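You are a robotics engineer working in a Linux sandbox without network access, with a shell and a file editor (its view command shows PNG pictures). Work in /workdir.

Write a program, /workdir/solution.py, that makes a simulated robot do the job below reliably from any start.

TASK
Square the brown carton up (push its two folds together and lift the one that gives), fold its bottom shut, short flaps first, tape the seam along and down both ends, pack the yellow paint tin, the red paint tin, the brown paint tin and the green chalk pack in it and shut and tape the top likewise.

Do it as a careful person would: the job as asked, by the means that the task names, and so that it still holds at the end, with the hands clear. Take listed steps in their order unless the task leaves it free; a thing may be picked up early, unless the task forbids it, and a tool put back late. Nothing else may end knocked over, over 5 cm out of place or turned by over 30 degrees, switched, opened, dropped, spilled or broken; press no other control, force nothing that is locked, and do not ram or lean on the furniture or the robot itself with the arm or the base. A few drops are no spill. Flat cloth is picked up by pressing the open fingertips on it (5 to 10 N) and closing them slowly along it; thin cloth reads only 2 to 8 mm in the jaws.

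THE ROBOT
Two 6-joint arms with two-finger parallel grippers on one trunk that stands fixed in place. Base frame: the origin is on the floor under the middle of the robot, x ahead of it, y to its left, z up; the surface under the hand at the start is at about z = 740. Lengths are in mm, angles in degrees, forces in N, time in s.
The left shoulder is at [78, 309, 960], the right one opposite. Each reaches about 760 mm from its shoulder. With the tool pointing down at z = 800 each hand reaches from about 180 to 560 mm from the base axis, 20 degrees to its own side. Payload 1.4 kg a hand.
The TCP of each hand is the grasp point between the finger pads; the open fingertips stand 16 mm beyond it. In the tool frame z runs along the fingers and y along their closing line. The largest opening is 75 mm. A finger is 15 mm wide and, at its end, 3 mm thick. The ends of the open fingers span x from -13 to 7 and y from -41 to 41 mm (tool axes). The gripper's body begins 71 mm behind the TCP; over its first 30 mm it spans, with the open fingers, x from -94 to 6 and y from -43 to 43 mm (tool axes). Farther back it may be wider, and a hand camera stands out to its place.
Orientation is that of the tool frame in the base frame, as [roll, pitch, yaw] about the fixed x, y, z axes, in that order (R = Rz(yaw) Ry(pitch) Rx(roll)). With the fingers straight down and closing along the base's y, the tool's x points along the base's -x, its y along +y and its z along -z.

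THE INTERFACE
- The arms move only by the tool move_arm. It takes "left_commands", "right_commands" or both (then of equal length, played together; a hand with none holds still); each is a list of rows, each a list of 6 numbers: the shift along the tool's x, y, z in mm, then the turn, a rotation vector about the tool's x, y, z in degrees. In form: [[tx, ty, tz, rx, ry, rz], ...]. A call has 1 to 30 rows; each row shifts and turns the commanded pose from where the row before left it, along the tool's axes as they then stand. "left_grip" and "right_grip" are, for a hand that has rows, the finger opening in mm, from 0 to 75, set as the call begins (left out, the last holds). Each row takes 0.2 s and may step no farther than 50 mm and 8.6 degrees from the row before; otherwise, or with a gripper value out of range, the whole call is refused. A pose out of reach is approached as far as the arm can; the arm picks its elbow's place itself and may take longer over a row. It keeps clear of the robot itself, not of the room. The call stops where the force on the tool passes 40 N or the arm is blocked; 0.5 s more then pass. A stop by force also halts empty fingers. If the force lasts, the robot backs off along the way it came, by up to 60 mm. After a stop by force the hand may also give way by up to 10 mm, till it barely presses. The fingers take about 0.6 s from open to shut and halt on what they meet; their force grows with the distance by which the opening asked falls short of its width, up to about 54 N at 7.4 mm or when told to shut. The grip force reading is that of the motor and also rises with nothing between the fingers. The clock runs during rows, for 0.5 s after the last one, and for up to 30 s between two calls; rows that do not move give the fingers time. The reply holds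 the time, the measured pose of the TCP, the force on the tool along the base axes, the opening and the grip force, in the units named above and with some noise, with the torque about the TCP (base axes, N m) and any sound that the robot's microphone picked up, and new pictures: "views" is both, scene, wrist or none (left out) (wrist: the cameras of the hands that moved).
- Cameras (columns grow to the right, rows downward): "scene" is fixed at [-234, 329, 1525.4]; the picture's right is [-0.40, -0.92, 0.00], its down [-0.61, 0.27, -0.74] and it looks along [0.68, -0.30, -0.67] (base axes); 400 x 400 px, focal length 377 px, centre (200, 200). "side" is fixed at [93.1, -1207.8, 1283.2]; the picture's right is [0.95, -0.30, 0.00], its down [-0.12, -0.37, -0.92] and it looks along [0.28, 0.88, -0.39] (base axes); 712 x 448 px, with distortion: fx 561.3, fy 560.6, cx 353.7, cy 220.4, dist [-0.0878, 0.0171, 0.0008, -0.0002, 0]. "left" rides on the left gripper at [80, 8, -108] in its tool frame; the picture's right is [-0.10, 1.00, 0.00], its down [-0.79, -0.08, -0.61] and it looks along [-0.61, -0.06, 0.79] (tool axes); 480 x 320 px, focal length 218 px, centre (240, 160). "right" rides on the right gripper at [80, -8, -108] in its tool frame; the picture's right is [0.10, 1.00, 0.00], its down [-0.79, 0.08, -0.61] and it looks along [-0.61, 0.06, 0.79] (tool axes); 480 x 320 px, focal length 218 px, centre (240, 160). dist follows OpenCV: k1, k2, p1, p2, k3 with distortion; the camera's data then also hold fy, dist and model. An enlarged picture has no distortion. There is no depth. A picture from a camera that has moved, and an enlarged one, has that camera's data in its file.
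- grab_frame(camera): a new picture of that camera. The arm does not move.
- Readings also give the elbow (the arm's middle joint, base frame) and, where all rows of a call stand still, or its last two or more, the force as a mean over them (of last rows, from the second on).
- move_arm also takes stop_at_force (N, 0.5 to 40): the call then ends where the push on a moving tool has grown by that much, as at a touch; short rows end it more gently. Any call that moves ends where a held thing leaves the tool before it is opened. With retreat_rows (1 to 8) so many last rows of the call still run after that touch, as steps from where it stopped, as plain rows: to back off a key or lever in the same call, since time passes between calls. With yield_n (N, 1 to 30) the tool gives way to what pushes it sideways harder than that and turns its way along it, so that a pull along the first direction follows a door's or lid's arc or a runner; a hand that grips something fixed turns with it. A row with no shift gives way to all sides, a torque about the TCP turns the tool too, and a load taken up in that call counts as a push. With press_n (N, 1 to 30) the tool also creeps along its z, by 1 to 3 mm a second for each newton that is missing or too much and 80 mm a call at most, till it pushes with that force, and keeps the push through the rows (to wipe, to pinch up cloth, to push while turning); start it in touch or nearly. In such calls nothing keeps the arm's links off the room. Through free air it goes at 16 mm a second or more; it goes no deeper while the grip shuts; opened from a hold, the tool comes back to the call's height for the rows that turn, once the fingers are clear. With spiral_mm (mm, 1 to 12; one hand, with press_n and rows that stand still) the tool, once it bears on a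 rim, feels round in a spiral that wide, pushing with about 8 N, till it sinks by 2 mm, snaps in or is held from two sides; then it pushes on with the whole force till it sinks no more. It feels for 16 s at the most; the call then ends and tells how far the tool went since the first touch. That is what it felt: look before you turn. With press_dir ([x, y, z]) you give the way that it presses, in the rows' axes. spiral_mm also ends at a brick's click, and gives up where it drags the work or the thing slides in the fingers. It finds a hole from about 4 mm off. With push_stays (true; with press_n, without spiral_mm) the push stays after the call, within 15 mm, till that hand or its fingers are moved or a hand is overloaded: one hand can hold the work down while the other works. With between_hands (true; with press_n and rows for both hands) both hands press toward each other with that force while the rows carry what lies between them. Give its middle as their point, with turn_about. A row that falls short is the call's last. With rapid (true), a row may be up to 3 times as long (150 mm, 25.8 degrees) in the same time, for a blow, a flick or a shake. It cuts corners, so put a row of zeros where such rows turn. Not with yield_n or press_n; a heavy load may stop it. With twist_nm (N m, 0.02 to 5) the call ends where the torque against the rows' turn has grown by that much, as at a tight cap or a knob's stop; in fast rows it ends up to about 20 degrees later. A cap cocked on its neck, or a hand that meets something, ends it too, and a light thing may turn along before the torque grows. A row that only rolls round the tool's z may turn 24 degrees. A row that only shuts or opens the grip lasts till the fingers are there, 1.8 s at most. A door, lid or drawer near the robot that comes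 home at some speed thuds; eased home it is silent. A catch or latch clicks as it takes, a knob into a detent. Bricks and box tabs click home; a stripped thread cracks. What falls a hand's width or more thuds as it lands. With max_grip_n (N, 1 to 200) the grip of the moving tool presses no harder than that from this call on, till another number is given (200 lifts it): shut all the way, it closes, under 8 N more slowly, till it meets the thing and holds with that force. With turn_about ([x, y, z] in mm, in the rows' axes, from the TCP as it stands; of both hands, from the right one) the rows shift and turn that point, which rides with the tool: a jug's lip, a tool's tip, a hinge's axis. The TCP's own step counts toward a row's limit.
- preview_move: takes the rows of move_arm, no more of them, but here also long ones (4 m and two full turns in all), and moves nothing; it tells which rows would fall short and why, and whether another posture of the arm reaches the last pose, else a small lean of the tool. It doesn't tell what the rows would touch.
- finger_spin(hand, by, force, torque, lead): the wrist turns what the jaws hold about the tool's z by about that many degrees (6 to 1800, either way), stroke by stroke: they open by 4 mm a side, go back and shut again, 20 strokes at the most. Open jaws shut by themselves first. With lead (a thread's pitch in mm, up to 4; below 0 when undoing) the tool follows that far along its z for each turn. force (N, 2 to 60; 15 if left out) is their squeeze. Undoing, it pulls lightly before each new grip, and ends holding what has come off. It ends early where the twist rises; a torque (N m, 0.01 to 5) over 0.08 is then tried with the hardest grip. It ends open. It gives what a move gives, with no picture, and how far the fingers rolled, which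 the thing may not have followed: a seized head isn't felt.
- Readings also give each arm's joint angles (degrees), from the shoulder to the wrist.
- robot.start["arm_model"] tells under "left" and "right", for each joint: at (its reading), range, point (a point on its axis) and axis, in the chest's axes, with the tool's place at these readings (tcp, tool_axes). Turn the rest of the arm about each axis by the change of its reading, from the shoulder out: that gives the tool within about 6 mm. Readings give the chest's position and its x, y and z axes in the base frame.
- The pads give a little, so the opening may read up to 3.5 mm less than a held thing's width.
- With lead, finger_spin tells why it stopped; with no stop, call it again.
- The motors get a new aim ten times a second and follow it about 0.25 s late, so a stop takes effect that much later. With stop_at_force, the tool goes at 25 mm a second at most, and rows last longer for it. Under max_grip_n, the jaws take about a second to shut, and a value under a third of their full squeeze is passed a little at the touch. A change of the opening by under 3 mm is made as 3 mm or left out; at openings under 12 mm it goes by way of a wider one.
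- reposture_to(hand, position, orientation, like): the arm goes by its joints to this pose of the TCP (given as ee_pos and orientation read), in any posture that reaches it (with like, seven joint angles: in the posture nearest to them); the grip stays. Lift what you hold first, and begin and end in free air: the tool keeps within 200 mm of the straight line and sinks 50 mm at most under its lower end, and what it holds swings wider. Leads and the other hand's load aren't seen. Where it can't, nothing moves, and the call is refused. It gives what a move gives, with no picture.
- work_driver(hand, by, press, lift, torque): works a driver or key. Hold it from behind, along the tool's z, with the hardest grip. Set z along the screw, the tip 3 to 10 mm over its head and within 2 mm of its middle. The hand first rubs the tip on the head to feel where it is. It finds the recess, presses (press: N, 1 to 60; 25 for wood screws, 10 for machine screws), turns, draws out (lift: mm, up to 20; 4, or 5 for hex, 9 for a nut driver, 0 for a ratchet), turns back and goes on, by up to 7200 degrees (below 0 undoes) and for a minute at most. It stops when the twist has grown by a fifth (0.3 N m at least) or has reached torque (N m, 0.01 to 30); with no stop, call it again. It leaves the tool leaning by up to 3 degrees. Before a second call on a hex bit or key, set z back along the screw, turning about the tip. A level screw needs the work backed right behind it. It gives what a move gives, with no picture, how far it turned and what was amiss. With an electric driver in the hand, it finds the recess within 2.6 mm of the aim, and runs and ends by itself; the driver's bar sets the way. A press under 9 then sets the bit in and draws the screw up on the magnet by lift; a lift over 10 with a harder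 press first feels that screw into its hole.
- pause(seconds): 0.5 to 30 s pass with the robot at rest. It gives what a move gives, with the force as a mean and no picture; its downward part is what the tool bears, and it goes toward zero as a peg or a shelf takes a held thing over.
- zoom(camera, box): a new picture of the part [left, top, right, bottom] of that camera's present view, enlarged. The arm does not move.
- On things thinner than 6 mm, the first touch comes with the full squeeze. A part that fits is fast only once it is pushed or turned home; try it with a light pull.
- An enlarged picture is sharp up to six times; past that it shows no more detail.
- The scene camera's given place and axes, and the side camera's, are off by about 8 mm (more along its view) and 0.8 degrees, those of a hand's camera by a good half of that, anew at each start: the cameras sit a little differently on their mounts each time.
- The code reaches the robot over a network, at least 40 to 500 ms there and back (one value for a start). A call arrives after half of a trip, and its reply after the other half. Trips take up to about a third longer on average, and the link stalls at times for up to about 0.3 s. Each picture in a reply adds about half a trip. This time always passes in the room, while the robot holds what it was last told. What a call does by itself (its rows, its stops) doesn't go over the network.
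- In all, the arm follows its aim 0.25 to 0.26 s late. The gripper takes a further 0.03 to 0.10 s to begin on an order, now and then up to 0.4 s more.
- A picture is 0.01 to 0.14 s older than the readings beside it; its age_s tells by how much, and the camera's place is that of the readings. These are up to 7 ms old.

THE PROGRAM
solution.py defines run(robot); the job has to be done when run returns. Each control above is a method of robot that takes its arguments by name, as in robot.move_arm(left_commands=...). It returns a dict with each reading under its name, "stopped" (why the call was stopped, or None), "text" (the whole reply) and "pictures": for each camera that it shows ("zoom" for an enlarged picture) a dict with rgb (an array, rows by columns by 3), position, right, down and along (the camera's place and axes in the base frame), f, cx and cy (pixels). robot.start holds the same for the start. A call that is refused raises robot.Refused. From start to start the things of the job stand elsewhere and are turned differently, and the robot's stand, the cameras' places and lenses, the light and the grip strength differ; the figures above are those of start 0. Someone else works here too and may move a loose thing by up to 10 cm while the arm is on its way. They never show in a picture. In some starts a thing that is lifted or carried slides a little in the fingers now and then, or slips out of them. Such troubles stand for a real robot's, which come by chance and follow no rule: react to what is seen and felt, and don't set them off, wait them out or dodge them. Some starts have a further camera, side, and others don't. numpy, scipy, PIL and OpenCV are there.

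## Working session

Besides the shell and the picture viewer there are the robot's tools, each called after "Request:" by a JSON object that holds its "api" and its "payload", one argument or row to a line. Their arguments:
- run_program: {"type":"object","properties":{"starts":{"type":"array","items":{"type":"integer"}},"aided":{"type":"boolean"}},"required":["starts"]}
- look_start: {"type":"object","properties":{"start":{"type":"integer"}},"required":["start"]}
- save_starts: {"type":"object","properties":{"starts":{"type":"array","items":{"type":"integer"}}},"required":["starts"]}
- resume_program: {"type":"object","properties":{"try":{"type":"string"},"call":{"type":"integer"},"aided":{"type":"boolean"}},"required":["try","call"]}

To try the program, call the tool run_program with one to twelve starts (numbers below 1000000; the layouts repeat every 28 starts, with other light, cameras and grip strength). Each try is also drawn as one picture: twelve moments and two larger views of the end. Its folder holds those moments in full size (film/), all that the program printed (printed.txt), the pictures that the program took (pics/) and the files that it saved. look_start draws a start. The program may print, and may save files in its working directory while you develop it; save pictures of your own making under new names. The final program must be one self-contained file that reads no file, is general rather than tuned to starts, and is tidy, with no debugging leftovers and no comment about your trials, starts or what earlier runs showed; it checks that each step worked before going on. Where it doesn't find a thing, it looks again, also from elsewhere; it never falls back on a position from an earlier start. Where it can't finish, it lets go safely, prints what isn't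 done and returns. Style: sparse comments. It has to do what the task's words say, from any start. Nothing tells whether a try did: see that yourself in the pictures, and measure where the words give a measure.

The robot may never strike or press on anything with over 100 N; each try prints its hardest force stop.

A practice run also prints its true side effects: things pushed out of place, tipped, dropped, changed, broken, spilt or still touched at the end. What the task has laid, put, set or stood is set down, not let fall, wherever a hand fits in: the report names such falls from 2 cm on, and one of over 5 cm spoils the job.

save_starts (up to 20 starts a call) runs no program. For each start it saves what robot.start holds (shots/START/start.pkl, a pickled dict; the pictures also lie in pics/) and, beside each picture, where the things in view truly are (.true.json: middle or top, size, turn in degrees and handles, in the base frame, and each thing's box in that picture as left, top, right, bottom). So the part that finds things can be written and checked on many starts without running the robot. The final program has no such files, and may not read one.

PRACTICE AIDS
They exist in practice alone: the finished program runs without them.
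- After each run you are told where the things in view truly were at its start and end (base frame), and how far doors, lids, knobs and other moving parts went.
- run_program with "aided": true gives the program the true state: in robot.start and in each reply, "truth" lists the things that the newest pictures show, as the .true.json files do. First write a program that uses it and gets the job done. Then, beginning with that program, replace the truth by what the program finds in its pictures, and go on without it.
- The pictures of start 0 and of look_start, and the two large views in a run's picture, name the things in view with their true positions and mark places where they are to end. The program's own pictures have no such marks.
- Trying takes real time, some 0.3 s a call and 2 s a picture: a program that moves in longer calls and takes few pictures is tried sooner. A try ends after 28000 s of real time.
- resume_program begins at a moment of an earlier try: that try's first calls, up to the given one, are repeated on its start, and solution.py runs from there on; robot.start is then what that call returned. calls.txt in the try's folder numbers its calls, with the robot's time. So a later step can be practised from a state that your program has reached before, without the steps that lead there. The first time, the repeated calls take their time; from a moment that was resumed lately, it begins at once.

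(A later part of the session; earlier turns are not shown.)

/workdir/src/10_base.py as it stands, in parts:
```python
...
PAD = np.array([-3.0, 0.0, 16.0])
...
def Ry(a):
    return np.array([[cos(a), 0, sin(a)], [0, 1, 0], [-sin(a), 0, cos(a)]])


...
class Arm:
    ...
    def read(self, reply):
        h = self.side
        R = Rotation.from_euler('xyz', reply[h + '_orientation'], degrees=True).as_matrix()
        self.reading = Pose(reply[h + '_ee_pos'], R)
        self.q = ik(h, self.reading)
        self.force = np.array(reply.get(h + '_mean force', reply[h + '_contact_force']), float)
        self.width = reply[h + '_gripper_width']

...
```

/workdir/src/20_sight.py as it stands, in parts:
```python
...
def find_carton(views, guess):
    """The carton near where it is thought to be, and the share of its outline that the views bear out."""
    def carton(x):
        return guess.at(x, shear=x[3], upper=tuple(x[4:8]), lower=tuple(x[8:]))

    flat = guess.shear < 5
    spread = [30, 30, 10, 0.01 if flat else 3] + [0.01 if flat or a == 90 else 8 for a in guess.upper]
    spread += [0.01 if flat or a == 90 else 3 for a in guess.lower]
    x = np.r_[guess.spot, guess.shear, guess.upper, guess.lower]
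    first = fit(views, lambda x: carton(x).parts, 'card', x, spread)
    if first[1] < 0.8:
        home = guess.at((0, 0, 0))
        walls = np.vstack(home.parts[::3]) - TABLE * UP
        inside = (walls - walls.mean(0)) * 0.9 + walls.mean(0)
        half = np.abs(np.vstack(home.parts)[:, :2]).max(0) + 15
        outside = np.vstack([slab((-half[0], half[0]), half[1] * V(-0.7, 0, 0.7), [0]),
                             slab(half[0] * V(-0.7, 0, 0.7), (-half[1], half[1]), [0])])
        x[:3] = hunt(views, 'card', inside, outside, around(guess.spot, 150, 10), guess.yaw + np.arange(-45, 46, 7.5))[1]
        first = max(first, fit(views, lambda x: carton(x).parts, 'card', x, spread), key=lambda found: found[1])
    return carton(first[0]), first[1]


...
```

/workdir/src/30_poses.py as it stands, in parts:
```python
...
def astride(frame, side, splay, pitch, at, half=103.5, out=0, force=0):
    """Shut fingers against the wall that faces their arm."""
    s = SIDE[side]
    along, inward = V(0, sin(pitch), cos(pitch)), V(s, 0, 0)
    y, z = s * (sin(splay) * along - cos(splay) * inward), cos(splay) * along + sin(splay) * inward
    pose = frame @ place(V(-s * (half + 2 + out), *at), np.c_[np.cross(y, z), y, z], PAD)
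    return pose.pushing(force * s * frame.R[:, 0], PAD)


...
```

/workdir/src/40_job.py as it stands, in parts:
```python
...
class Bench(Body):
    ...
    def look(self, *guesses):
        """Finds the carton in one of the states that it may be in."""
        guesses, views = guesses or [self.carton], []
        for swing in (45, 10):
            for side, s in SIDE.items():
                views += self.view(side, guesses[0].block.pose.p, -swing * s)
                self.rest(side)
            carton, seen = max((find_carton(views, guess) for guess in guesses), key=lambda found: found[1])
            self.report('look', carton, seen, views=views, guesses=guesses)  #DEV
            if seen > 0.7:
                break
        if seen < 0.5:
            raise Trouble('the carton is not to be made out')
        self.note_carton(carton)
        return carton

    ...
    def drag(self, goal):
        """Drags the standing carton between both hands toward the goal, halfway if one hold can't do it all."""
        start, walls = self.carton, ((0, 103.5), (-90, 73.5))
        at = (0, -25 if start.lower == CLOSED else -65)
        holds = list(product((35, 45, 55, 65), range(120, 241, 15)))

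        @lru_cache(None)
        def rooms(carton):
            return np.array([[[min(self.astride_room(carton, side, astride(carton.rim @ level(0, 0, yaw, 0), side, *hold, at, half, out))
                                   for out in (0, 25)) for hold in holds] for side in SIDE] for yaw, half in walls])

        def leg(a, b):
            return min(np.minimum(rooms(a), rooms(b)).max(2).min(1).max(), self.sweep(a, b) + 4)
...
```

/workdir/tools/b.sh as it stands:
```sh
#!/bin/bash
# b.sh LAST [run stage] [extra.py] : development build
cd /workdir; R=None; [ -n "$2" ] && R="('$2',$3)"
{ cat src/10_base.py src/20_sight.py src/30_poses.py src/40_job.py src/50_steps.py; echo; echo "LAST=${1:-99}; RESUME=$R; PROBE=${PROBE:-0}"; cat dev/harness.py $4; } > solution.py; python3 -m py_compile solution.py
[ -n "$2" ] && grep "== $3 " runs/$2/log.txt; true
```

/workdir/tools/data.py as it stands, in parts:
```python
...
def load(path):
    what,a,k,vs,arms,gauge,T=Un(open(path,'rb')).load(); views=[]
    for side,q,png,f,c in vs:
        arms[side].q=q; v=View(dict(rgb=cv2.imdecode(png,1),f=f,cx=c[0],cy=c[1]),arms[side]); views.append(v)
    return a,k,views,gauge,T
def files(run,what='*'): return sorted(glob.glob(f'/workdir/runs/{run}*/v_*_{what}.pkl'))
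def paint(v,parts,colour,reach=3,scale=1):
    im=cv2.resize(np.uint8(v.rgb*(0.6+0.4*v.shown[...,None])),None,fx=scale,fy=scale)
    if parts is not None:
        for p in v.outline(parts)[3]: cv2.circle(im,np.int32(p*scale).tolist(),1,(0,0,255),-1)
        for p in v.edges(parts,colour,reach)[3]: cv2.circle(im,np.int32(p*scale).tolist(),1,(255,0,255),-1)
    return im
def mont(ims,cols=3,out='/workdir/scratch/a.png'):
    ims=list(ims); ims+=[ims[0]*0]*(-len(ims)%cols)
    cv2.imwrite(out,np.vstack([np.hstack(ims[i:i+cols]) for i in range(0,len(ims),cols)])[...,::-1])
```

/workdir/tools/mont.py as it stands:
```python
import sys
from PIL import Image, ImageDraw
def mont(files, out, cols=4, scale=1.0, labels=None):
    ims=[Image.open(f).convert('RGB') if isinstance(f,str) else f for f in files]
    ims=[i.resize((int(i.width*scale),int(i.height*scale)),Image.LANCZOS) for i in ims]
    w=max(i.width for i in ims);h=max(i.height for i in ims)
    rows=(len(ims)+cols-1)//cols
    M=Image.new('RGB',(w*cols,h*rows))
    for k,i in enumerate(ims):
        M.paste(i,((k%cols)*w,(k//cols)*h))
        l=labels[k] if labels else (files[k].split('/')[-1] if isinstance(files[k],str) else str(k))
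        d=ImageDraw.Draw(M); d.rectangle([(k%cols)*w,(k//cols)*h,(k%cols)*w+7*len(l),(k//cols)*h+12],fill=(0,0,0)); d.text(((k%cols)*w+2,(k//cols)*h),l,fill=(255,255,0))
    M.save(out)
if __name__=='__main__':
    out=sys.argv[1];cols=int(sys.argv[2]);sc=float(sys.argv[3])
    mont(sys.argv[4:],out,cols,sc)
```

Request:
{"api": "resume_program", "payload": {
  "try": "095_start6",
  "call": 343,
  "aided": true
}}

```text
start 6: the program ran to its end; ended at 673 s after 66 calls; force stops 0; side effects: none; picture: runs/097_start6/film.png
truly, at the start (base frame, mm): brown carton middle [420.0, -60.0, 742.0], turned -90.0 degrees; yellow paint tin middle [457.0, 199.0, 759.0], turned 2.0 degrees; brown carton inside top [375.0, -60.0, 813.0], turned -90.0 degrees; red paint tin middle [604.0, 130.0, 759.0], turned -175.0 degrees; brown paint tin middle [474.0, 302.0, 759.0], turned -159.0 degrees; green chalk pack middle [342.0, 296.0, 753.0], turned -70.0 degrees; brown carton left bottom flap middle [338.0, -30.0, 748.0], turned to 0.0 degrees (shut 90.0, open 0.0); brown carton front bottom flap middle [334.0, -60.0, 742.0], turned to 0.0 degrees (shut 90.0, open 0.0); brown carton left wall middle [420.0, -30.0, 748.0], turned to 2.0 degrees (shut 90.0, open 0.0); brown carton back bottom flap middle [334.0, -200.0, 751.0], turned to 0.0 degrees (shut 90.0, open 0.0); brown carton right bottom flap middle [338.0, -230.0, 744.0], turned to -0.0 degrees (shut 90.0, open 0.0); brown carton back wall middle [420.0, -200.0, 751.0], turned to 178.0 degrees (shut 90.0, open 0.0); brown carton left top flap middle [502.0, -30.0, 748.0], turned to 0.0 degrees (shut 90.0, open 0.0); brown carton front top flap middle [506.0, -60.0, 742.0], turned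 to 0.0 degrees (shut 90.0, open 0.0); brown carton right wall middle [420.0, -230.0, 744.0], turned to 2.0 degrees (shut 90.0, open 0.0); brown carton back top flap middle [506.0, -200.0, 751.0], turned to 0.0 degrees (shut 90.0, open 0.0)
truly, at the end (base frame, mm): brown carton middle [359.0, -13.0, 861.0], turned -48.0 degrees; yellow paint tin middle [460.0, 440.0, 759.0], turned 17.0 degrees; brown carton inside top [412.0, 35.0, 906.0], turned -48.0 degrees; red paint tin middle [365.0, 440.0, 759.0], turned 172.0 degrees; brown paint tin middle [474.0, 302.0, 759.0], turned -159.0 degrees; green chalk pack middle [342.0, 296.0, 753.0], turned -70.0 degrees; brown carton right wall middle [484.0, -43.0, 861.0], turned to 86.9 degrees (shut 90.0, open 0.0); brown carton left wall middle [346.0, 108.0, 861.0], turned to 86.9 degrees (shut 90.0, open 0.0); brown carton right bottom flap middle [462.0, -16.0, 918.0], turned to 74.0 degrees (shut 90.0, open 0.0); brown carton left bottom flap middle [368.0, 82.0, 920.0], turned to 70.3 degrees (shut 90.0, open 0.0); brown carton right top flap middle [483.0, -43.0, 779.0], turned to -0.0 degrees (shut 90.0, open 0.0); brown carton left top flap middle [346.0, 108.0, 779.0], turned to 0.0 degrees (shut 90.0, open 0.0); brown carton back wall middle [470.0, 78.0, 861.0], turned to 93.1 degrees (shut 90.0, open 0.0); brown carton front bottom flap middle [359.0, -13.0, 948.0], turned to -0.7 degrees (shut 90.0, open 0.0); brown carton front top flap middle [360.0, -13.0, 775.0], turned to 0.5 degrees (shut 90.0, open 0.0); brown carton back bottom flap middle [473.0, 80.0, 948.0], turned to -5.2 degrees (shut 90.0, open 0.0)
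truly, parts that move: brown carton left bottom flap turns from 90 (shut) to 0 (open) degrees: 0 at the start, 0 to 70.6 on the way, 70.3 at the end; brown carton front bottom flap turns from 90 (shut) to 0 (open) degrees: 0 at the start, -0.7 to 0 on the way, -0.7 at the end; brown carton left wall turns from 90 (shut) to 0 (open) degrees: 2 at the start, 2 to 87.2 on the way, 86.9 at the end; brown carton back bottom flap turns from 90 (shut) to 0 (open) degrees: 0 at the start, -5.2 to 0 on the way, -5.2 at the end; brown carton right bottom flap turns from 90 (shut) to 0 (open) degrees: -0 at the start, -0 to 74.3 on the way, 74 at the end; brown carton back wall turns from 90 (shut) to 0 (open) degrees: 178 at the start, 92.8 to 178 on the way, 93.1 at the end; brown carton left top flap turns from 90 (shut) to 0 (open) degrees: 0 at the start, 0 to 0 on the way, 0 at the end; brown carton front top flap turns from 90 (shut) to 0 (open) degrees: 0 at the start, 0 to 1.3 on the way, 0.5 at the end
FAILED 4 x 409 Trouble('out of reach')
```

```bash
cd /workdir; cat runs/097_start6/log.txt | cut -c1-220
```

```text
343 == 4 x t568 real 0 cpu 0
350 120 35 -8 25 moved 84 -86.40
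354 120 35 0 -25 moved 104 -83.40
358 120 35 8 25 moved 68 -78.40
362 120 45 -8 25 moved 85 -75.40
366 120 45 0 -25 moved 102 -72.40
370 120 45 8 25 moved 84 -68.40
374 120 55 -8 -25 moved 107 -66.40
378 120 55 0 25 moved 82 -63.40
382 120 55 8 -25 moved 77 -60.40
384 TRAVEL AGAIN right [ 0.5 -0.7  1.4 -5.2 -0.1  4.4]
387 120 65 -8 25 moved 83 -58.40
391 120 65 0 -25 moved 114 -56.40
395 120 65 8 25 moved -7 -53.40
399 150 35 -8 25 moved 84 -51.40
403 150 35 0 25 moved 92 -49.40
403 150 35 8 limit
407 150 45 -8 -25 moved 101 -48.40
409 FAILED (, line 1814, in <lambda> , line 1812, in exp , line 359, in move , line 313, in steer) Trouble('out of reach')
```

```bash
cd /workdir; cat tools/data.py; cat tools/v.sh; ls runs/096_start6/*.pkl | tail -3; ls runs/096_start6/pics | tail
```

```text
import pickle,glob,sys,time
exec(compile(''.join(open(f'/workdir/src/{f}.py').read() for f in ('10_base','20_sight','30_poses','40_job','50_steps')),'all.py','exec'))
np.set_printoptions(precision=1,suppress=True,linewidth=200)
class Un(pickle.Unpickler):
    def find_class(s,mod,name): return globals()[name] if name in ('Pose','Block','Arm','Carton','View') else super().find_class(mod,name)
def load(path):
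    what,a,k,vs,arms,gauge,T=Un(open(path,'rb')).load(); views=[]
    for side,q,png,f,c in vs:
        arms[side].q=q; v=View(dict(rgb=cv2.imdecode(png,1),f=f,cx=c[0],cy=c[1]),arms[side]); views.append(v)
    return a,k,views,gauge,T
def files(run,what='*'): return sorted(glob.glob(f'/workdir/runs/{run}*/v_*_{what}.pkl'))
def paint(v,parts,colour,reach=3,scale=1):
    im=cv2.resize(np.uint8(v.rgb*(0.6+0.4*v.shown[...,None])),None,fx=scale,fy=scale)
    if parts is not None:
        for p in v.outline(parts)[3]: cv2.circle(im,np.int32(p*scale).tolist(),1,(0,0,255),-1)
        for p in v.edges(parts,colour,reach)[3]: cv2.circle(im,np.int32(p*scale).tolist(),1,(255,0,255),-1)
    return im
def mont(ims,cols=3,out='/workdir/scratch/a.png'):
    ims=list(ims); ims+=[ims[0]*0]*(-len(ims)%cols)
    cv2.imwrite(out,np.vstack([np.hstack(ims[i:i+cols]) for i in range(0,len(ims),cols)])[...,::-1])
#!/bin/bash
# v.sh cols scale pattern... : montage from the newest run (or $D)
cd /workdir; rm -f scratch/a.png; D=${D:-$(ls -dt runs/*/|head -1)}; c=$1; s=$2; shift 2; F=(); for p in "$@"; do F+=($(eval ls $D/pics/$p.png)); done
python3 tools/mont.py scratch/a.png $c $s "${F[@]}"
runs/096_start6/v_0600_close.pkl
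runs/096_start6/v_0602_close.pkl
runs/096_start6/v_0699_look.pkl
657_right.json
657_right.png
661_right.json
661_right.png
663_right.json
663_right.png
758_left.json
758_left.png
761_right.json
761_right.png
```

```bash
cd /workdir; cat > scratch/t.py <<'E'
exec(open('tools/data.py').read())
a,k,views,g,T=load(files('096','look')[-1])
mont([paint(v,None,'card',scale=1.3) for v in views]+[cv2.resize(np.uint8(255*np.dstack([v.maps['tape'],v.maps['card'],v.maps['tape']*0])),None,fx=1.3,fy=1.3) for v in views],2)
print([n for n in T])
E
python3 scratch/t.py
```

```text
['brown carton', 'yellow paint tin', 'inside', 'red paint tin', 'brown paint tin', 'green chalk pack', 'left wall', 'left top flap', 'left bottom flap', 'back wall', 'front top flap', 'back top flap', 'front bottom flap', 'back bottom flap', 'right bottom flap', 'right wall', 'right top flap', 'red tape gun', 'carton leaflet']
```

View /workdir/scratch/a.png

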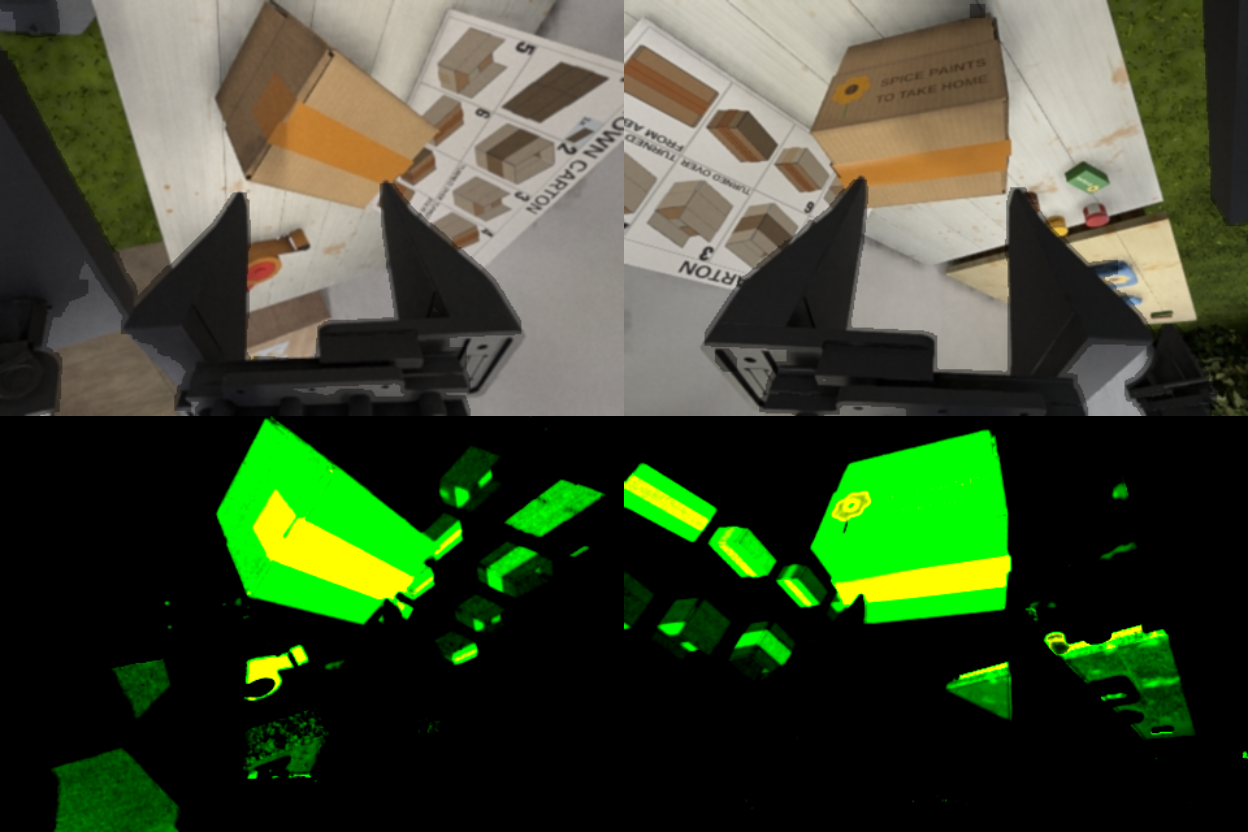

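```bash
cd /workdir; python3 - <<'E'
p='src/30_poses.py'; s=open(p).read()
s=s.replace('''"""Shut fingers against the wall that faces their arm."""''','''"""Shut fingers against the wall that faces their arm, tipped onto the corner that doesn't slip."""''')
s=s.replace("*at), np.c_[np.cross(y, z), y, z], PAD)","*at), np.c_[np.cross(y, z), y, z] @ Ry(-6), PAD)")
open(p,'w').write(s)
p='src/40_job.py'; s=open(p).read()
s=s.replace("product((35, 45, 55, 65), range","product((35, 45, 55), range").replace("if seen > 0.7:","if seen > 0.75:")
open(p,'w').write(s)
E
tools/b.sh 11 096_start6 6
```

```text
699 == 6 turn the carton over t1213 real 405 cpu 11
```

Request:
{"api": "resume_program", "payload": {
  "try": "096_start6",
  "call": 699,
  "aided": true
}}

```text
start 6: the program ran to its end; ended at 1612 s after 218 calls; force stops 0; side effects: none; picture: runs/098_start6/film.png
truly, at the start (base frame, mm): brown carton middle [420.0, -60.0, 742.0], turned -90.0 degrees; yellow paint tin middle [457.0, 199.0, 759.0], turned 2.0 degrees; brown carton inside top [375.0, -60.0, 813.0], turned -90.0 degrees; red paint tin middle [604.0, 130.0, 759.0], turned -175.0 degrees; brown paint tin middle [474.0, 302.0, 759.0], turned -159.0 degrees; green chalk pack middle [342.0, 296.0, 753.0], turned -70.0 degrees; brown carton left bottom flap middle [338.0, -30.0, 748.0], turned to 0.0 degrees (shut 90.0, open 0.0); brown carton front bottom flap middle [334.0, -60.0, 742.0], turned to 0.0 degrees (shut 90.0, open 0.0); brown carton left wall middle [420.0, -30.0, 748.0], turned to 2.0 degrees (shut 90.0, open 0.0); brown carton back bottom flap middle [334.0, -200.0, 751.0], turned to 0.0 degrees (shut 90.0, open 0.0); brown carton right bottom flap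 middle [338.0, -230.0, 744.0], turned to -0.0 degrees (shut 90.0, open 0.0); brown carton back wall middle [420.0, -200.0, 751.0], turned to 178.0 degrees (shut 90.0, open 0.0); brown carton left top flap middle [502.0, -30.0, 748.0], turned to 0.0 degrees (shut 90.0, open 0.0); brown carton front top flap middle [506.0, -60.0, 742.0], turned to 0.0 degrees (shut 90.0, open 0.0); brown carton right wall middle [420.0, -230.0, 744.0], turned to 2.0 degrees (shut 90.0, open 0.0); brown carton back top flap middle [506.0, -200.0, 751.0], turned to 0.0 degrees (shut 90.0, open 0.0)
truly, at the end (base frame, mm): brown carton middle [438.0, 65.0, 792.0], turned -42.0 degrees; yellow paint tin middle [397.0, -49.0, 766.0], turned 105.0 degrees; red paint tin middle [394.0, 59.0, 766.0], turned 39.0 degrees; brown paint tin middle [446.0, 11.0, 766.0], turned 105.0 degrees; green chalk pack middle [344.0, 11.0, 760.0], turned -132.0 degrees; red tape gun middle [401.0, -506.0, 769.0], turned 56.0 degrees; brown carton left top flap middle [317.0, 78.0, 875.0], turned to 0.0 degrees (shut 90.0, open 0.0); brown carton back top flap middle [346.0, -45.0, 879.0], turned to 0.6 degrees (shut 90.0, open 0.0); brown carton front top flap middle [438.0, 64.0, 879.0], turned to 0.8 degrees (shut 90.0, open 0.0); brown carton left wall middle [317.0, 78.0, 792.0], turned to 87.3 degrees (shut 90.0, open 0.0); brown carton right top flap middle [467.0, -59.0, 875.0], turned to -0.0 degrees (shut 90.0, open 0.0); brown carton back wall middle [346.0, -46.0, 793.0], turned to 92.7 degrees (shut 90.0, open 0.0)
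truly, parts that move: brown carton left bottom flap turns from 90 (shut) to 0 (open) degrees: 0 at the start, 0 to 92.7 on the way, 89.7 at the end; brown carton front bottom flap turns from 90 (shut) to 0 (open) degrees: 0 at the start, -1.3 to 90.3 on the way, 90.1 at the end; brown carton left wall turns from 90 (shut) to 0 (open) degrees: 2 at the start, 2 to 87.4 on the way, 87.3 at the end; brown carton back bottom flap turns from 90 (shut) to 0 (open) degrees: 0 at the start, -5.2 to 90.1 on the way, 89.9 at the end; brown carton right bottom flap turns from 90 (shut) to 0 (open) degrees: -0 at the start, -0 to 92.7 on the way, 89.7 at the end; brown carton back wall turns from 90 (shut) to 0 (open) degrees: 178 at the start, 92.6 to 178 on the way, 92.7 at the end; brown carton left top flap turns from 90 (shut) to 0 (open) degrees: 0 at the start, 0 to 0 on the way, 0 at the end; brown carton front top flap turns from 90 (shut) to 0 (open) degrees: 0 at the start, -1.8 to 1.3 on the way, 0.8 at the end
done 917
```

```bash
cd /workdir; cat runs/098_start6/log.txt | cut -c1-220
```

```text
699 == 6 turn the carton over t1213 real 0 cpu 0
699 station turning_room [445 -30 -90] 10.00 -501.86
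699 drag [461.3 -63.1 -25.9] [421.3 -30.  -48. ] (-90 73.50) ((45 135) (55 210)) [16.7 15.7]
719 look [426 -30 -49.0 r0 s86 U85,89,90,90 L0,1,1,-1] 0.95 | true [422.8 -30.  861. ] y-49.4 t90 s87
719 station turning_room [445   0 -90] 9.44 -293.19
719 drag [426.2 -29.9 -49. ] [445.   0. -90.] (0 103.50) ((55 210) (45 120)) [11.8  7.9]
739 look [443 -0 -86.7 r0 s87 U86,87,91,90 L0,1,1,1] 1.02 | true [441.5  -1.1 861. ] y-87.4 t90 s87
739 station turning_room [445   0 -90] 9.46 5.62
739 station turning_room [445   0 -90] 9.46 5.62
759 look [445 -1 -89.0 r90 s87 U85,87,91,90 L-0,1,-0,2] 0.96 | true [444.   -1.6 813.5] y-89.4 t180 s87
759 station turning_room [445   0 -90] 9.51 10
779 look [442 -1 -91.0 r180 s87 U85,87,92,90 L3,2,2,3] 0.66 | true [441.   -1.6 792.5] y-91.4 t90 s87
785 look [442 -1 -91.1 r180 s87 U85,87,92,90 L4,1,1,2] 0.63 | true [441.   -1.6 792.5] y-91.4 t90 s87
785 == 7 pack the yellow paint tin t1386 real 95 cpu 5
785 station packing_room [385  10 -42] 10.00 -70.87
785 drag [442.5  -0.8 -91.1] [385.  10. -42.] (0 103.50) ((45 210) (45 135)) [ 8.5 10. ]
805 look [388 10 -42.6 r0 s93 U2,2,2,2 L90,90,90,90] 0.98 | true [387.1  10.2 792.5] y-43.4 t90 s87
805 station packing_room [385  10 -42] 10.00 10
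807 close yellow [457.1 440.7  -0.  737.7] [456.6 441.2   0.  740.7] 1.00 0.81 true [457.9 439.8 759. ] 17.00 0
809 close yellow [456.6 441.2   0.  740.7] [455.5 444.1   0.  740.9] 1.00 0.76 true [457.9 439.8 759. ] 17.00 0
823 packed yellow [ 4.  -1.7  7.1] 48.20
832 look [389 10 -42.5 r0 s92 U2,2,2,1 L90,90,90,90] 0.97 | true [387.1   9.7 792.5] y-42.4 t90 s87
832 == 8 pack the red paint tin t1469 real 142 cpu 6
832 station packing_room [385  10 -42] 10.00 10
834 close red [362.  440.1  -0.  740.4] [360.4 440.3   0.  743.1] 1.00 1.00 true [362.9 440.4 759. ] 172.00 0
836 close red [360.4 440.3   0.  743.1] [359.1 441.8  -0.  742.4] 1.00 0.94 true [362.9 440.4 759. ] 172.00 0
851 packed red [ 0.6 -4.2  4.5] 48.20
860 look [388 11 -42.6 r0 s92 U2,2,2,2 L90,90,90,90] 0.97 | true [387.1   9.7 792.5] y-42.4 t90 s87
860 == 9 pack the brown paint tin t1517 real 171 cpu 6
860 station packing_room [385  10 -42] 10.00 10
862 close brown [469.5 301.7  -0.  739.4] [469.3 303.5   0.  742. ] 1.00 1.00 true [471.  301.7 759. ] -159.00 0
864 close brown [469.3 303.5   0.  742. ] [469.  305.6  -0.  741.5] 1.00 0.89 true [471.  301.7 759. ] -159.00 0
878 packed brown [ 1.1 -0.5  6.3] 48.10
887 look [388 10 -42.7 r0 s93 U3,2,1,2 L90,90,90,90] 0.98 | true [387.1   9.7 792.5] y-42.4 t90 s87
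887 == 10 pack the green chalk pack t1564 real 199 cpu 7
887 station packing_room [385  10 -42] 10.00 10
889 close green [338.2 296.5 110.5 740.4] [338.9 296.  110.2 738.8] 0.99 1.00 true [339.  296.6 753. ] -70.00 0
891 close green [338.9 296.  110.2 738.8] [338.8 296.3 109.9 738.7] 1.00 1.00 true [339.  296.6 753. ] -70.00 0
908 packed green [-0.2 -2.9  9.3] 44.10
917 look [388 10 -42.5 r0 s93 U2,2,1,2 L90,90,90,90] 0.98 | true [387.1   9.7 792.5] y-42.4 t90 s87
917 == 11 fold the top's short flaps t1612 real 227 cpu 7
```

```bash
cd /workdir; sed -i 's/flat or a == 90 else/flat or abs(a - 90) < 0.1 else/' src/20_sight.py; tools/b.sh 15 098_start6 11
```

```text
917 == 11 fold the top's short flaps t1612 real 227 cpu 7
```

Request:
{"api": "resume_program", "payload": {
  "try": "098_start6",
  "call": 917,
  "aided": true
}}

```text
start 6: the program ran to its end; ended at 2189 s after 340 calls; force stops 0; side effects: none; picture: runs/099_start6/film.png
truly, at the start (base frame, mm): brown carton middle [420.0, -60.0, 742.0], turned -90.0 degrees; yellow paint tin middle [457.0, 199.0, 759.0], turned 2.0 degrees; brown carton inside top [375.0, -60.0, 813.0], turned -90.0 degrees; red paint tin middle [604.0, 130.0, 759.0], turned -175.0 degrees; brown paint tin middle [474.0, 302.0, 759.0], turned -159.0 degrees; green chalk pack middle [342.0, 296.0, 753.0], turned -70.0 degrees; brown carton left bottom flap middle [338.0, -30.0, 748.0], turned to 0.0 degrees (shut 90.0, open 0.0); brown carton front bottom flap middle [334.0, -60.0, 742.0], turned to 0.0 degrees (shut 90.0, open 0.0); brown carton left wall middle [420.0, -30.0, 748.0], turned to 2.0 degrees (shut 90.0, open 0.0); brown carton back bottom flap middle [334.0, -200.0, 751.0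], turned to 0.0 degrees (shut 90.0, open 0.0); brown carton right bottom flap middle [338.0, -230.0, 744.0], turned to -0.0 degrees (shut 90.0, open 0.0); brown carton back wall middle [420.0, -200.0, 751.0], turned to 178.0 degrees (shut 90.0, open 0.0); brown carton left top flap middle [502.0, -30.0, 748.0], turned to 0.0 degrees (shut 90.0, open 0.0); brown carton front top flap middle [506.0, -60.0, 742.0], turned to 0.0 degrees (shut 90.0, open 0.0); brown carton right wall middle [420.0, -230.0, 744.0], turned to 2.0 degrees (shut 90.0, open 0.0); brown carton back top flap middle [506.0, -200.0, 751.0], turned to 0.0 degrees (shut 90.0, open 0.0)
truly, at the end (base frame, mm): brown carton middle [540.0, 92.0, 792.0], turned -29.0 degrees; red paint tin middle [501.0, 74.0, 766.0], turned 53.0 degrees; green chalk pack middle [461.0, 17.0, 760.0], turned -119.0 degrees; red tape gun middle [455.0, -456.0, 769.0], turned 11.0 degrees; brown carton left top flap middle [451.0, 60.0, 839.0], turned to 90.0 degrees (shut 90.0, open 0.0); brown carton left wall middle [419.0, 76.0, 792.0], turned to 87.2 degrees (shut 90.0, open 0.0)
truly, parts that move: brown carton left bottom flap turns from 90 (shut) to 0 (open) degrees: 0 at the start, 0 to 89.9 on the way, 89.7 at the end; brown carton front bottom flap turns from 90 (shut) to 0 (open) degrees: 0 at the start, 0 to 90.2 on the way, 90 at the end; brown carton left wall turns from 90 (shut) to 0 (open) degrees: 2 at the start, 2 to 87.3 on the way, 87.2 at the end; brown carton back bottom flap turns from 90 (shut) to 0 (open) degrees: 0 at the start, 0 to 90.1 on the way, 90 at the end; brown carton right bottom flap turns from 90 (shut) to 0 (open) degrees: -0 at the start, -0 to 89.9 on the way, 89.7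 at the end; brown carton back wall turns from 90 (shut) to 0 (open) degrees: 178 at the start, 92.7 to 178 on the way, 92.8 at the end; brown carton left top flap turns from 90 (shut) to 0 (open) degrees: 0 at the start, 0 to 155.7 on the way, 90 at the end; brown carton front top flap turns from 90 (shut) to 0 (open) degrees: 0 at the start, 0 to 90.3 on the way, 90.3 at the end
done 1257
```

```bash
cd /workdir; cat runs/099_start6/log.txt | cut -c1-220
```

```text
917 == 11 fold the top's short flaps t1612 real 0 cpu 0
917 station short_flaps_room [405   0 -90] 9.51 -187.06
917 drag [388.2  10.2 -42.5] [405.   0. -90.] (0 103.50) ((45 210) (45 135)) [ 8.9 10.4]
937 look [406 -0 -90.1 r0 s93 U3,2,3,2 L90,90,90,90] 0.98 | true [405.   -0.4 792.5] y-90.4 t90 s87
937 station short_flaps_room [405   0 -90] 9.52 9.60
940 pinch left 2.50
958 short right [  8.4  15.3  23.7  35.1  47.3  67.3  90.1 110.8 125.7 143.2 149.9 152.8] 8.72
969 look [409 0 -89.6 r0 s92 U1,74,2,3 L90,90,90,90] 0.97 | true [408.   -0.9 792. ] y-89.4 t90 s87 rt=76
969 station short_flaps_room [405   0 -90] 9.73 9.66
972 pinch right 2.50
989 short left [  9.2  18.1  26.7  38.1  49.7  66.5  81.   98.7 120.7 150.2 167.6] 4.26
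1000 look [409 0 -89.2 r0 s92 U0,74,2,74 L90,90,90,90] 0.97 | true [408.   -0.9 792. ] y-89.4 t90 s87 lt=85 rt=76
1000 == 12 fold the top's long flaps t1755 real 102 cpu 2
1000 station long_flaps_room [ 480 -120  -91] 10.00 -10.01
1000 drag [409.3   0.4 -89.2] [ 480. -120.  -91.] (0 103.50) ((55 195) (55 180)) [17.7 18.5]
1020 look [481 -120 -91.7 r0 s93 U-0,75,3,74 L90,90,90,90] 0.92 | true [ 480.2 -120.9  792. ] y-92.4 t90 s87 lt=85 rt=76
1020 station long_flaps_room [ 480 -120  -91] 10.00 9.58
1031 pinch left 2.50
1045 look [482 -120 -92.8 r0 s93 U0,80,42,77 L90,90,90,90] 0.86 | true [ 481.7 -121.9  792. ] y-93.4 t90 s87 ft=40 lt=88 rt=82
1045 station long_flaps_room [ 480 -120  -91] 10.00 8.38
1056 pinch left 2.50
1070 look [485 -119 -91.7 r0 s93 U41,81,42,82 L90,90,90,90] 0.93 | true [ 485.2 -119.9  792.5] y-92.4 t90 s87 kt=39 ft=40 lt=88 rt=88
1070 == 13 tape the top t1889 real 192 cpu 3
1070 station taping_room [505  30 -28] 8.96 -498.98
1070 drag [ 485.2 -118.5  -91.7] [465. -30. -48.] (0 103.50) ((55 195) (35 135)) [15.4  3.6]
1090 look [474 -29 -52.7 r0 s92 U41,81,42,82 L90,90,90,90] 0.98 | true [472.8 -29.8 792.5] y-52.4 t90 s87 kt=39 ft=40 lt=88 rt=88
1090 station taping_room [505  30 -28] 8.96 -131.27
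1090 drag [473.9 -28.8 -52.7] [505.  30. -28.] (-90 73.50) ((35 120) (55 195)) [ 9.7 20.2]
1110 look [506 28 -29.1 r0 s92 U40,83,43,82 L90,90,90,90] 0.87 | true [504.2  27.  792.5] y-29.4 t90 s87 kt=39 ft=40 lt=88 rt=88
1110 station taping_room [505  30 -28] 8.96 3.45
1110 drag [506.3  27.8 -29.1] [505.  30. -28.] (-90 73.50) ((45 135) (55 225)) [17.5 20.7]
1130 look [505 27 -28.7 r0 s93 U40,84,43,82 L90,90,90,90] 0.90 | true [503.7  27.  792.5] y-29.4 t90 s87 kt=39 ft=40 lt=88 rt=88
1130 station taping_room [505  30 -28] 8.96 6.33
1132 close gun [ 404.  -474.    55.9] [ 405.8 -470.6   56.5  741.3] 0.75 0.94 true [ 406.  -471.3  769. ] 56.00 0
1134 close gun [ 405.8 -470.6   56.5  741.3] [ 407.7 -466.8   57.1  740.3] 0.76 0.93 true [ 406.  -471.3  769. ] 56.00 0
1167 roll [-171.8    0.     7. ] [-2.6 -7.9  1.4  0. ] [0. 0. 0.] rip
1168 roll [-161.8    0.     7. ] [-5.3 -0.4  4.2  0.8] [-7.9 -0.7 -0. ] rip
1169 roll [-151.8    0.     7. ] [-4.   0.5  3.   0.4] [-8.3 -2.8 -0. ] 
1170 roll [-141.8    0.     7. ] [0.8 0.2 0.8 0.1] [-7.8 -4.3 -0. ] rip
1171 roll [-133.8    0.     7. ] [ 0.3  0.1 -0.   0.1] [-7.7 -4.7 -0. ] 
1172 roll [-130.     0.     1.5] [-8.  -1.2 -5.1  0.1] [-7.6 -4.7 -0. ] 
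1173 roll [-120.     0.     1.5] [-6.9 -5.3 -6.  -0.5] [-7.6 -2.1 -0. ] 
1174 roll [-110.     0.     1.5] [-8.2 -6.6 -3.6 -1. ] [-7.6  0.9 -0. ] 
1175 roll [-100.     0.     1.5] [13.2 -3.1 -0.7 -1. ] [-7.6  2.7 -0. ] 
1176 roll [-88.    0.    1.5] [ 0.5 -5.3  1.   0.1] [-7.6  3.  -0. ] 
1177 roll [-88.   0.   7.] [ 0.1 -3.9  2.5  0.1] [-7.6  2.5 -0. ] rip
1178 roll [-76.   0.   7.] [ 6.7 -0.   2.3  0.1] [-7.6  1.2 -3.9] 
1179 roll [-63.   0.   7.] [3.5 0.6 2.5 0.6] [-7.6  0.1 -4. ] rip
1180 roll [-50.   0.   7.] [-1.3 -0.3 -0.5  0.9] [-7.6 -1.2 -3.4] rip
1181 roll [-35.   0.   7.] [-1.1  0.2 -0.4  0.8] [-7.6 -0.9 -3.8] rip
1184 roll [-20.    6.7   7. ] [-3.2 -0.4 -1.1  0.7] [-7.6 -0.7 -3.6] rip
1185 roll [-5.  13.3  7. ] [ 2.  -0.4 -0.3  0.5] [-7.6 -0.2 -3.9] rip
1186 roll [10. 20.  7.] [-2.  -0.5 -0.7  0.6] [-7.6 -0.1 -4.4] rip
1187 roll [25.  26.7  7. ] [-0.5 -0.3  0.   0.5] [-7.6  0.3 -4.9] rip
1188 roll [40.  33.3  7. ] [-1.  -1.1 -0.7  0.4] [-7.6  0.3 -5.2] rip
1189 roll [55. 40.  7.] [-1.9 -0.5 -1.4  0.4] [-7.6  0.6 -6.4] rip
1190 roll [70.  46.7  7. ] [ 2.3 -0.5 -2.   0.2] [-7.6  1.3 -6.9] rip
1191 roll [82. 52.  7.] [-0.1  0.4  0.1  0.4] [-7.6  2.3 -7.4] 
1192 TRAVEL AGAIN left [ 0.2  2.2 -5.8  3.1  0.3  0.1]
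1200 roll [90.  55.7  7. ] [ 0.6 -0.3 -0.5  0.4] [-7.6  2.3 -7.1] 
1201 roll [95.  58.   1.5] [-7.5  1.3  1.9  0.4] [-7.6  2.5 -7.3] 
1202 roll [105.   58.    1.5] [-2.9 -6.  -6.2 -0.2] [-7.6  1.6 -7.3] 
1203 roll [115.   58.    1.5] [10.6 -5.6 -3.6 -0.4] [-7.6  4.7 -7.3] 
1204 roll [125.   58.    1.5] [ 6.5 -7.1 -0.1  0.4] [-7.6  6.5 -7.3] 
1205 roll [137.   58.    1.5] [-0.8 -7.2  0.2  1. ] [-7.6  6.6 -7.3] 
1206 roll [137.  58.   7.] [-7.6 -8.6 -5.4  0.9] [-7.6  6.5  0. ] rip
1207 roll [146.  58.   7.] [-1.2 -0.8  3.1  0.3] [ 1.   9.2 -0. ] 
1208 roll [155.  58.   7.] [4.8 0.2 8.3 0.2] [ 1.9  7.6 -0. ] 
1209 roll [164.  58.   7.] [5.6 0.8 6.9 0.6] [ 1.7  3.5 -0. ] 
1210 roll [171.8  58.    7. ] [0.6 0.2 1.9 1. ] [ 0.9  0.  -0. ] rip
1211 roll [171.8  52.    5. ] [-4.2 -1.2 -2.4  1.1] [ 0.7 -1.  -0. ] 
1212 roll [171.8  46.    5. ] [-4.1 -0.2 -1.6  0.7] [ 1.9  0.3 -0. ] 
1213   heard snap
1213 roll [171.8  40.    5. ] [-3.   0.5 -0.5  0.4] [ 2.1  1.1 -0. ] snap
1235 look [503 28 -28.5 r0 s95 U90,90,90,90 L90,90,90,90] 0.93 | true [503.7  27.  792. ] y-29.4 t90 s87
1235 == 14 put the tape gun back t2160 real 405 cpu 13
1237 close gun [ 404.  -474.    55.9] [ 398.7 -479.6   56.3  740.6] 1.00 0.93 true [ 399.9 -477.3  769. ] 56.00 0
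1239 close gun [ 398.7 -479.6   56.3  740.6] [ 399.5 -478.7   56.4  740.7] 1.00 0.96 true [ 399.9 -477.3  769. ] 56.00 0
```

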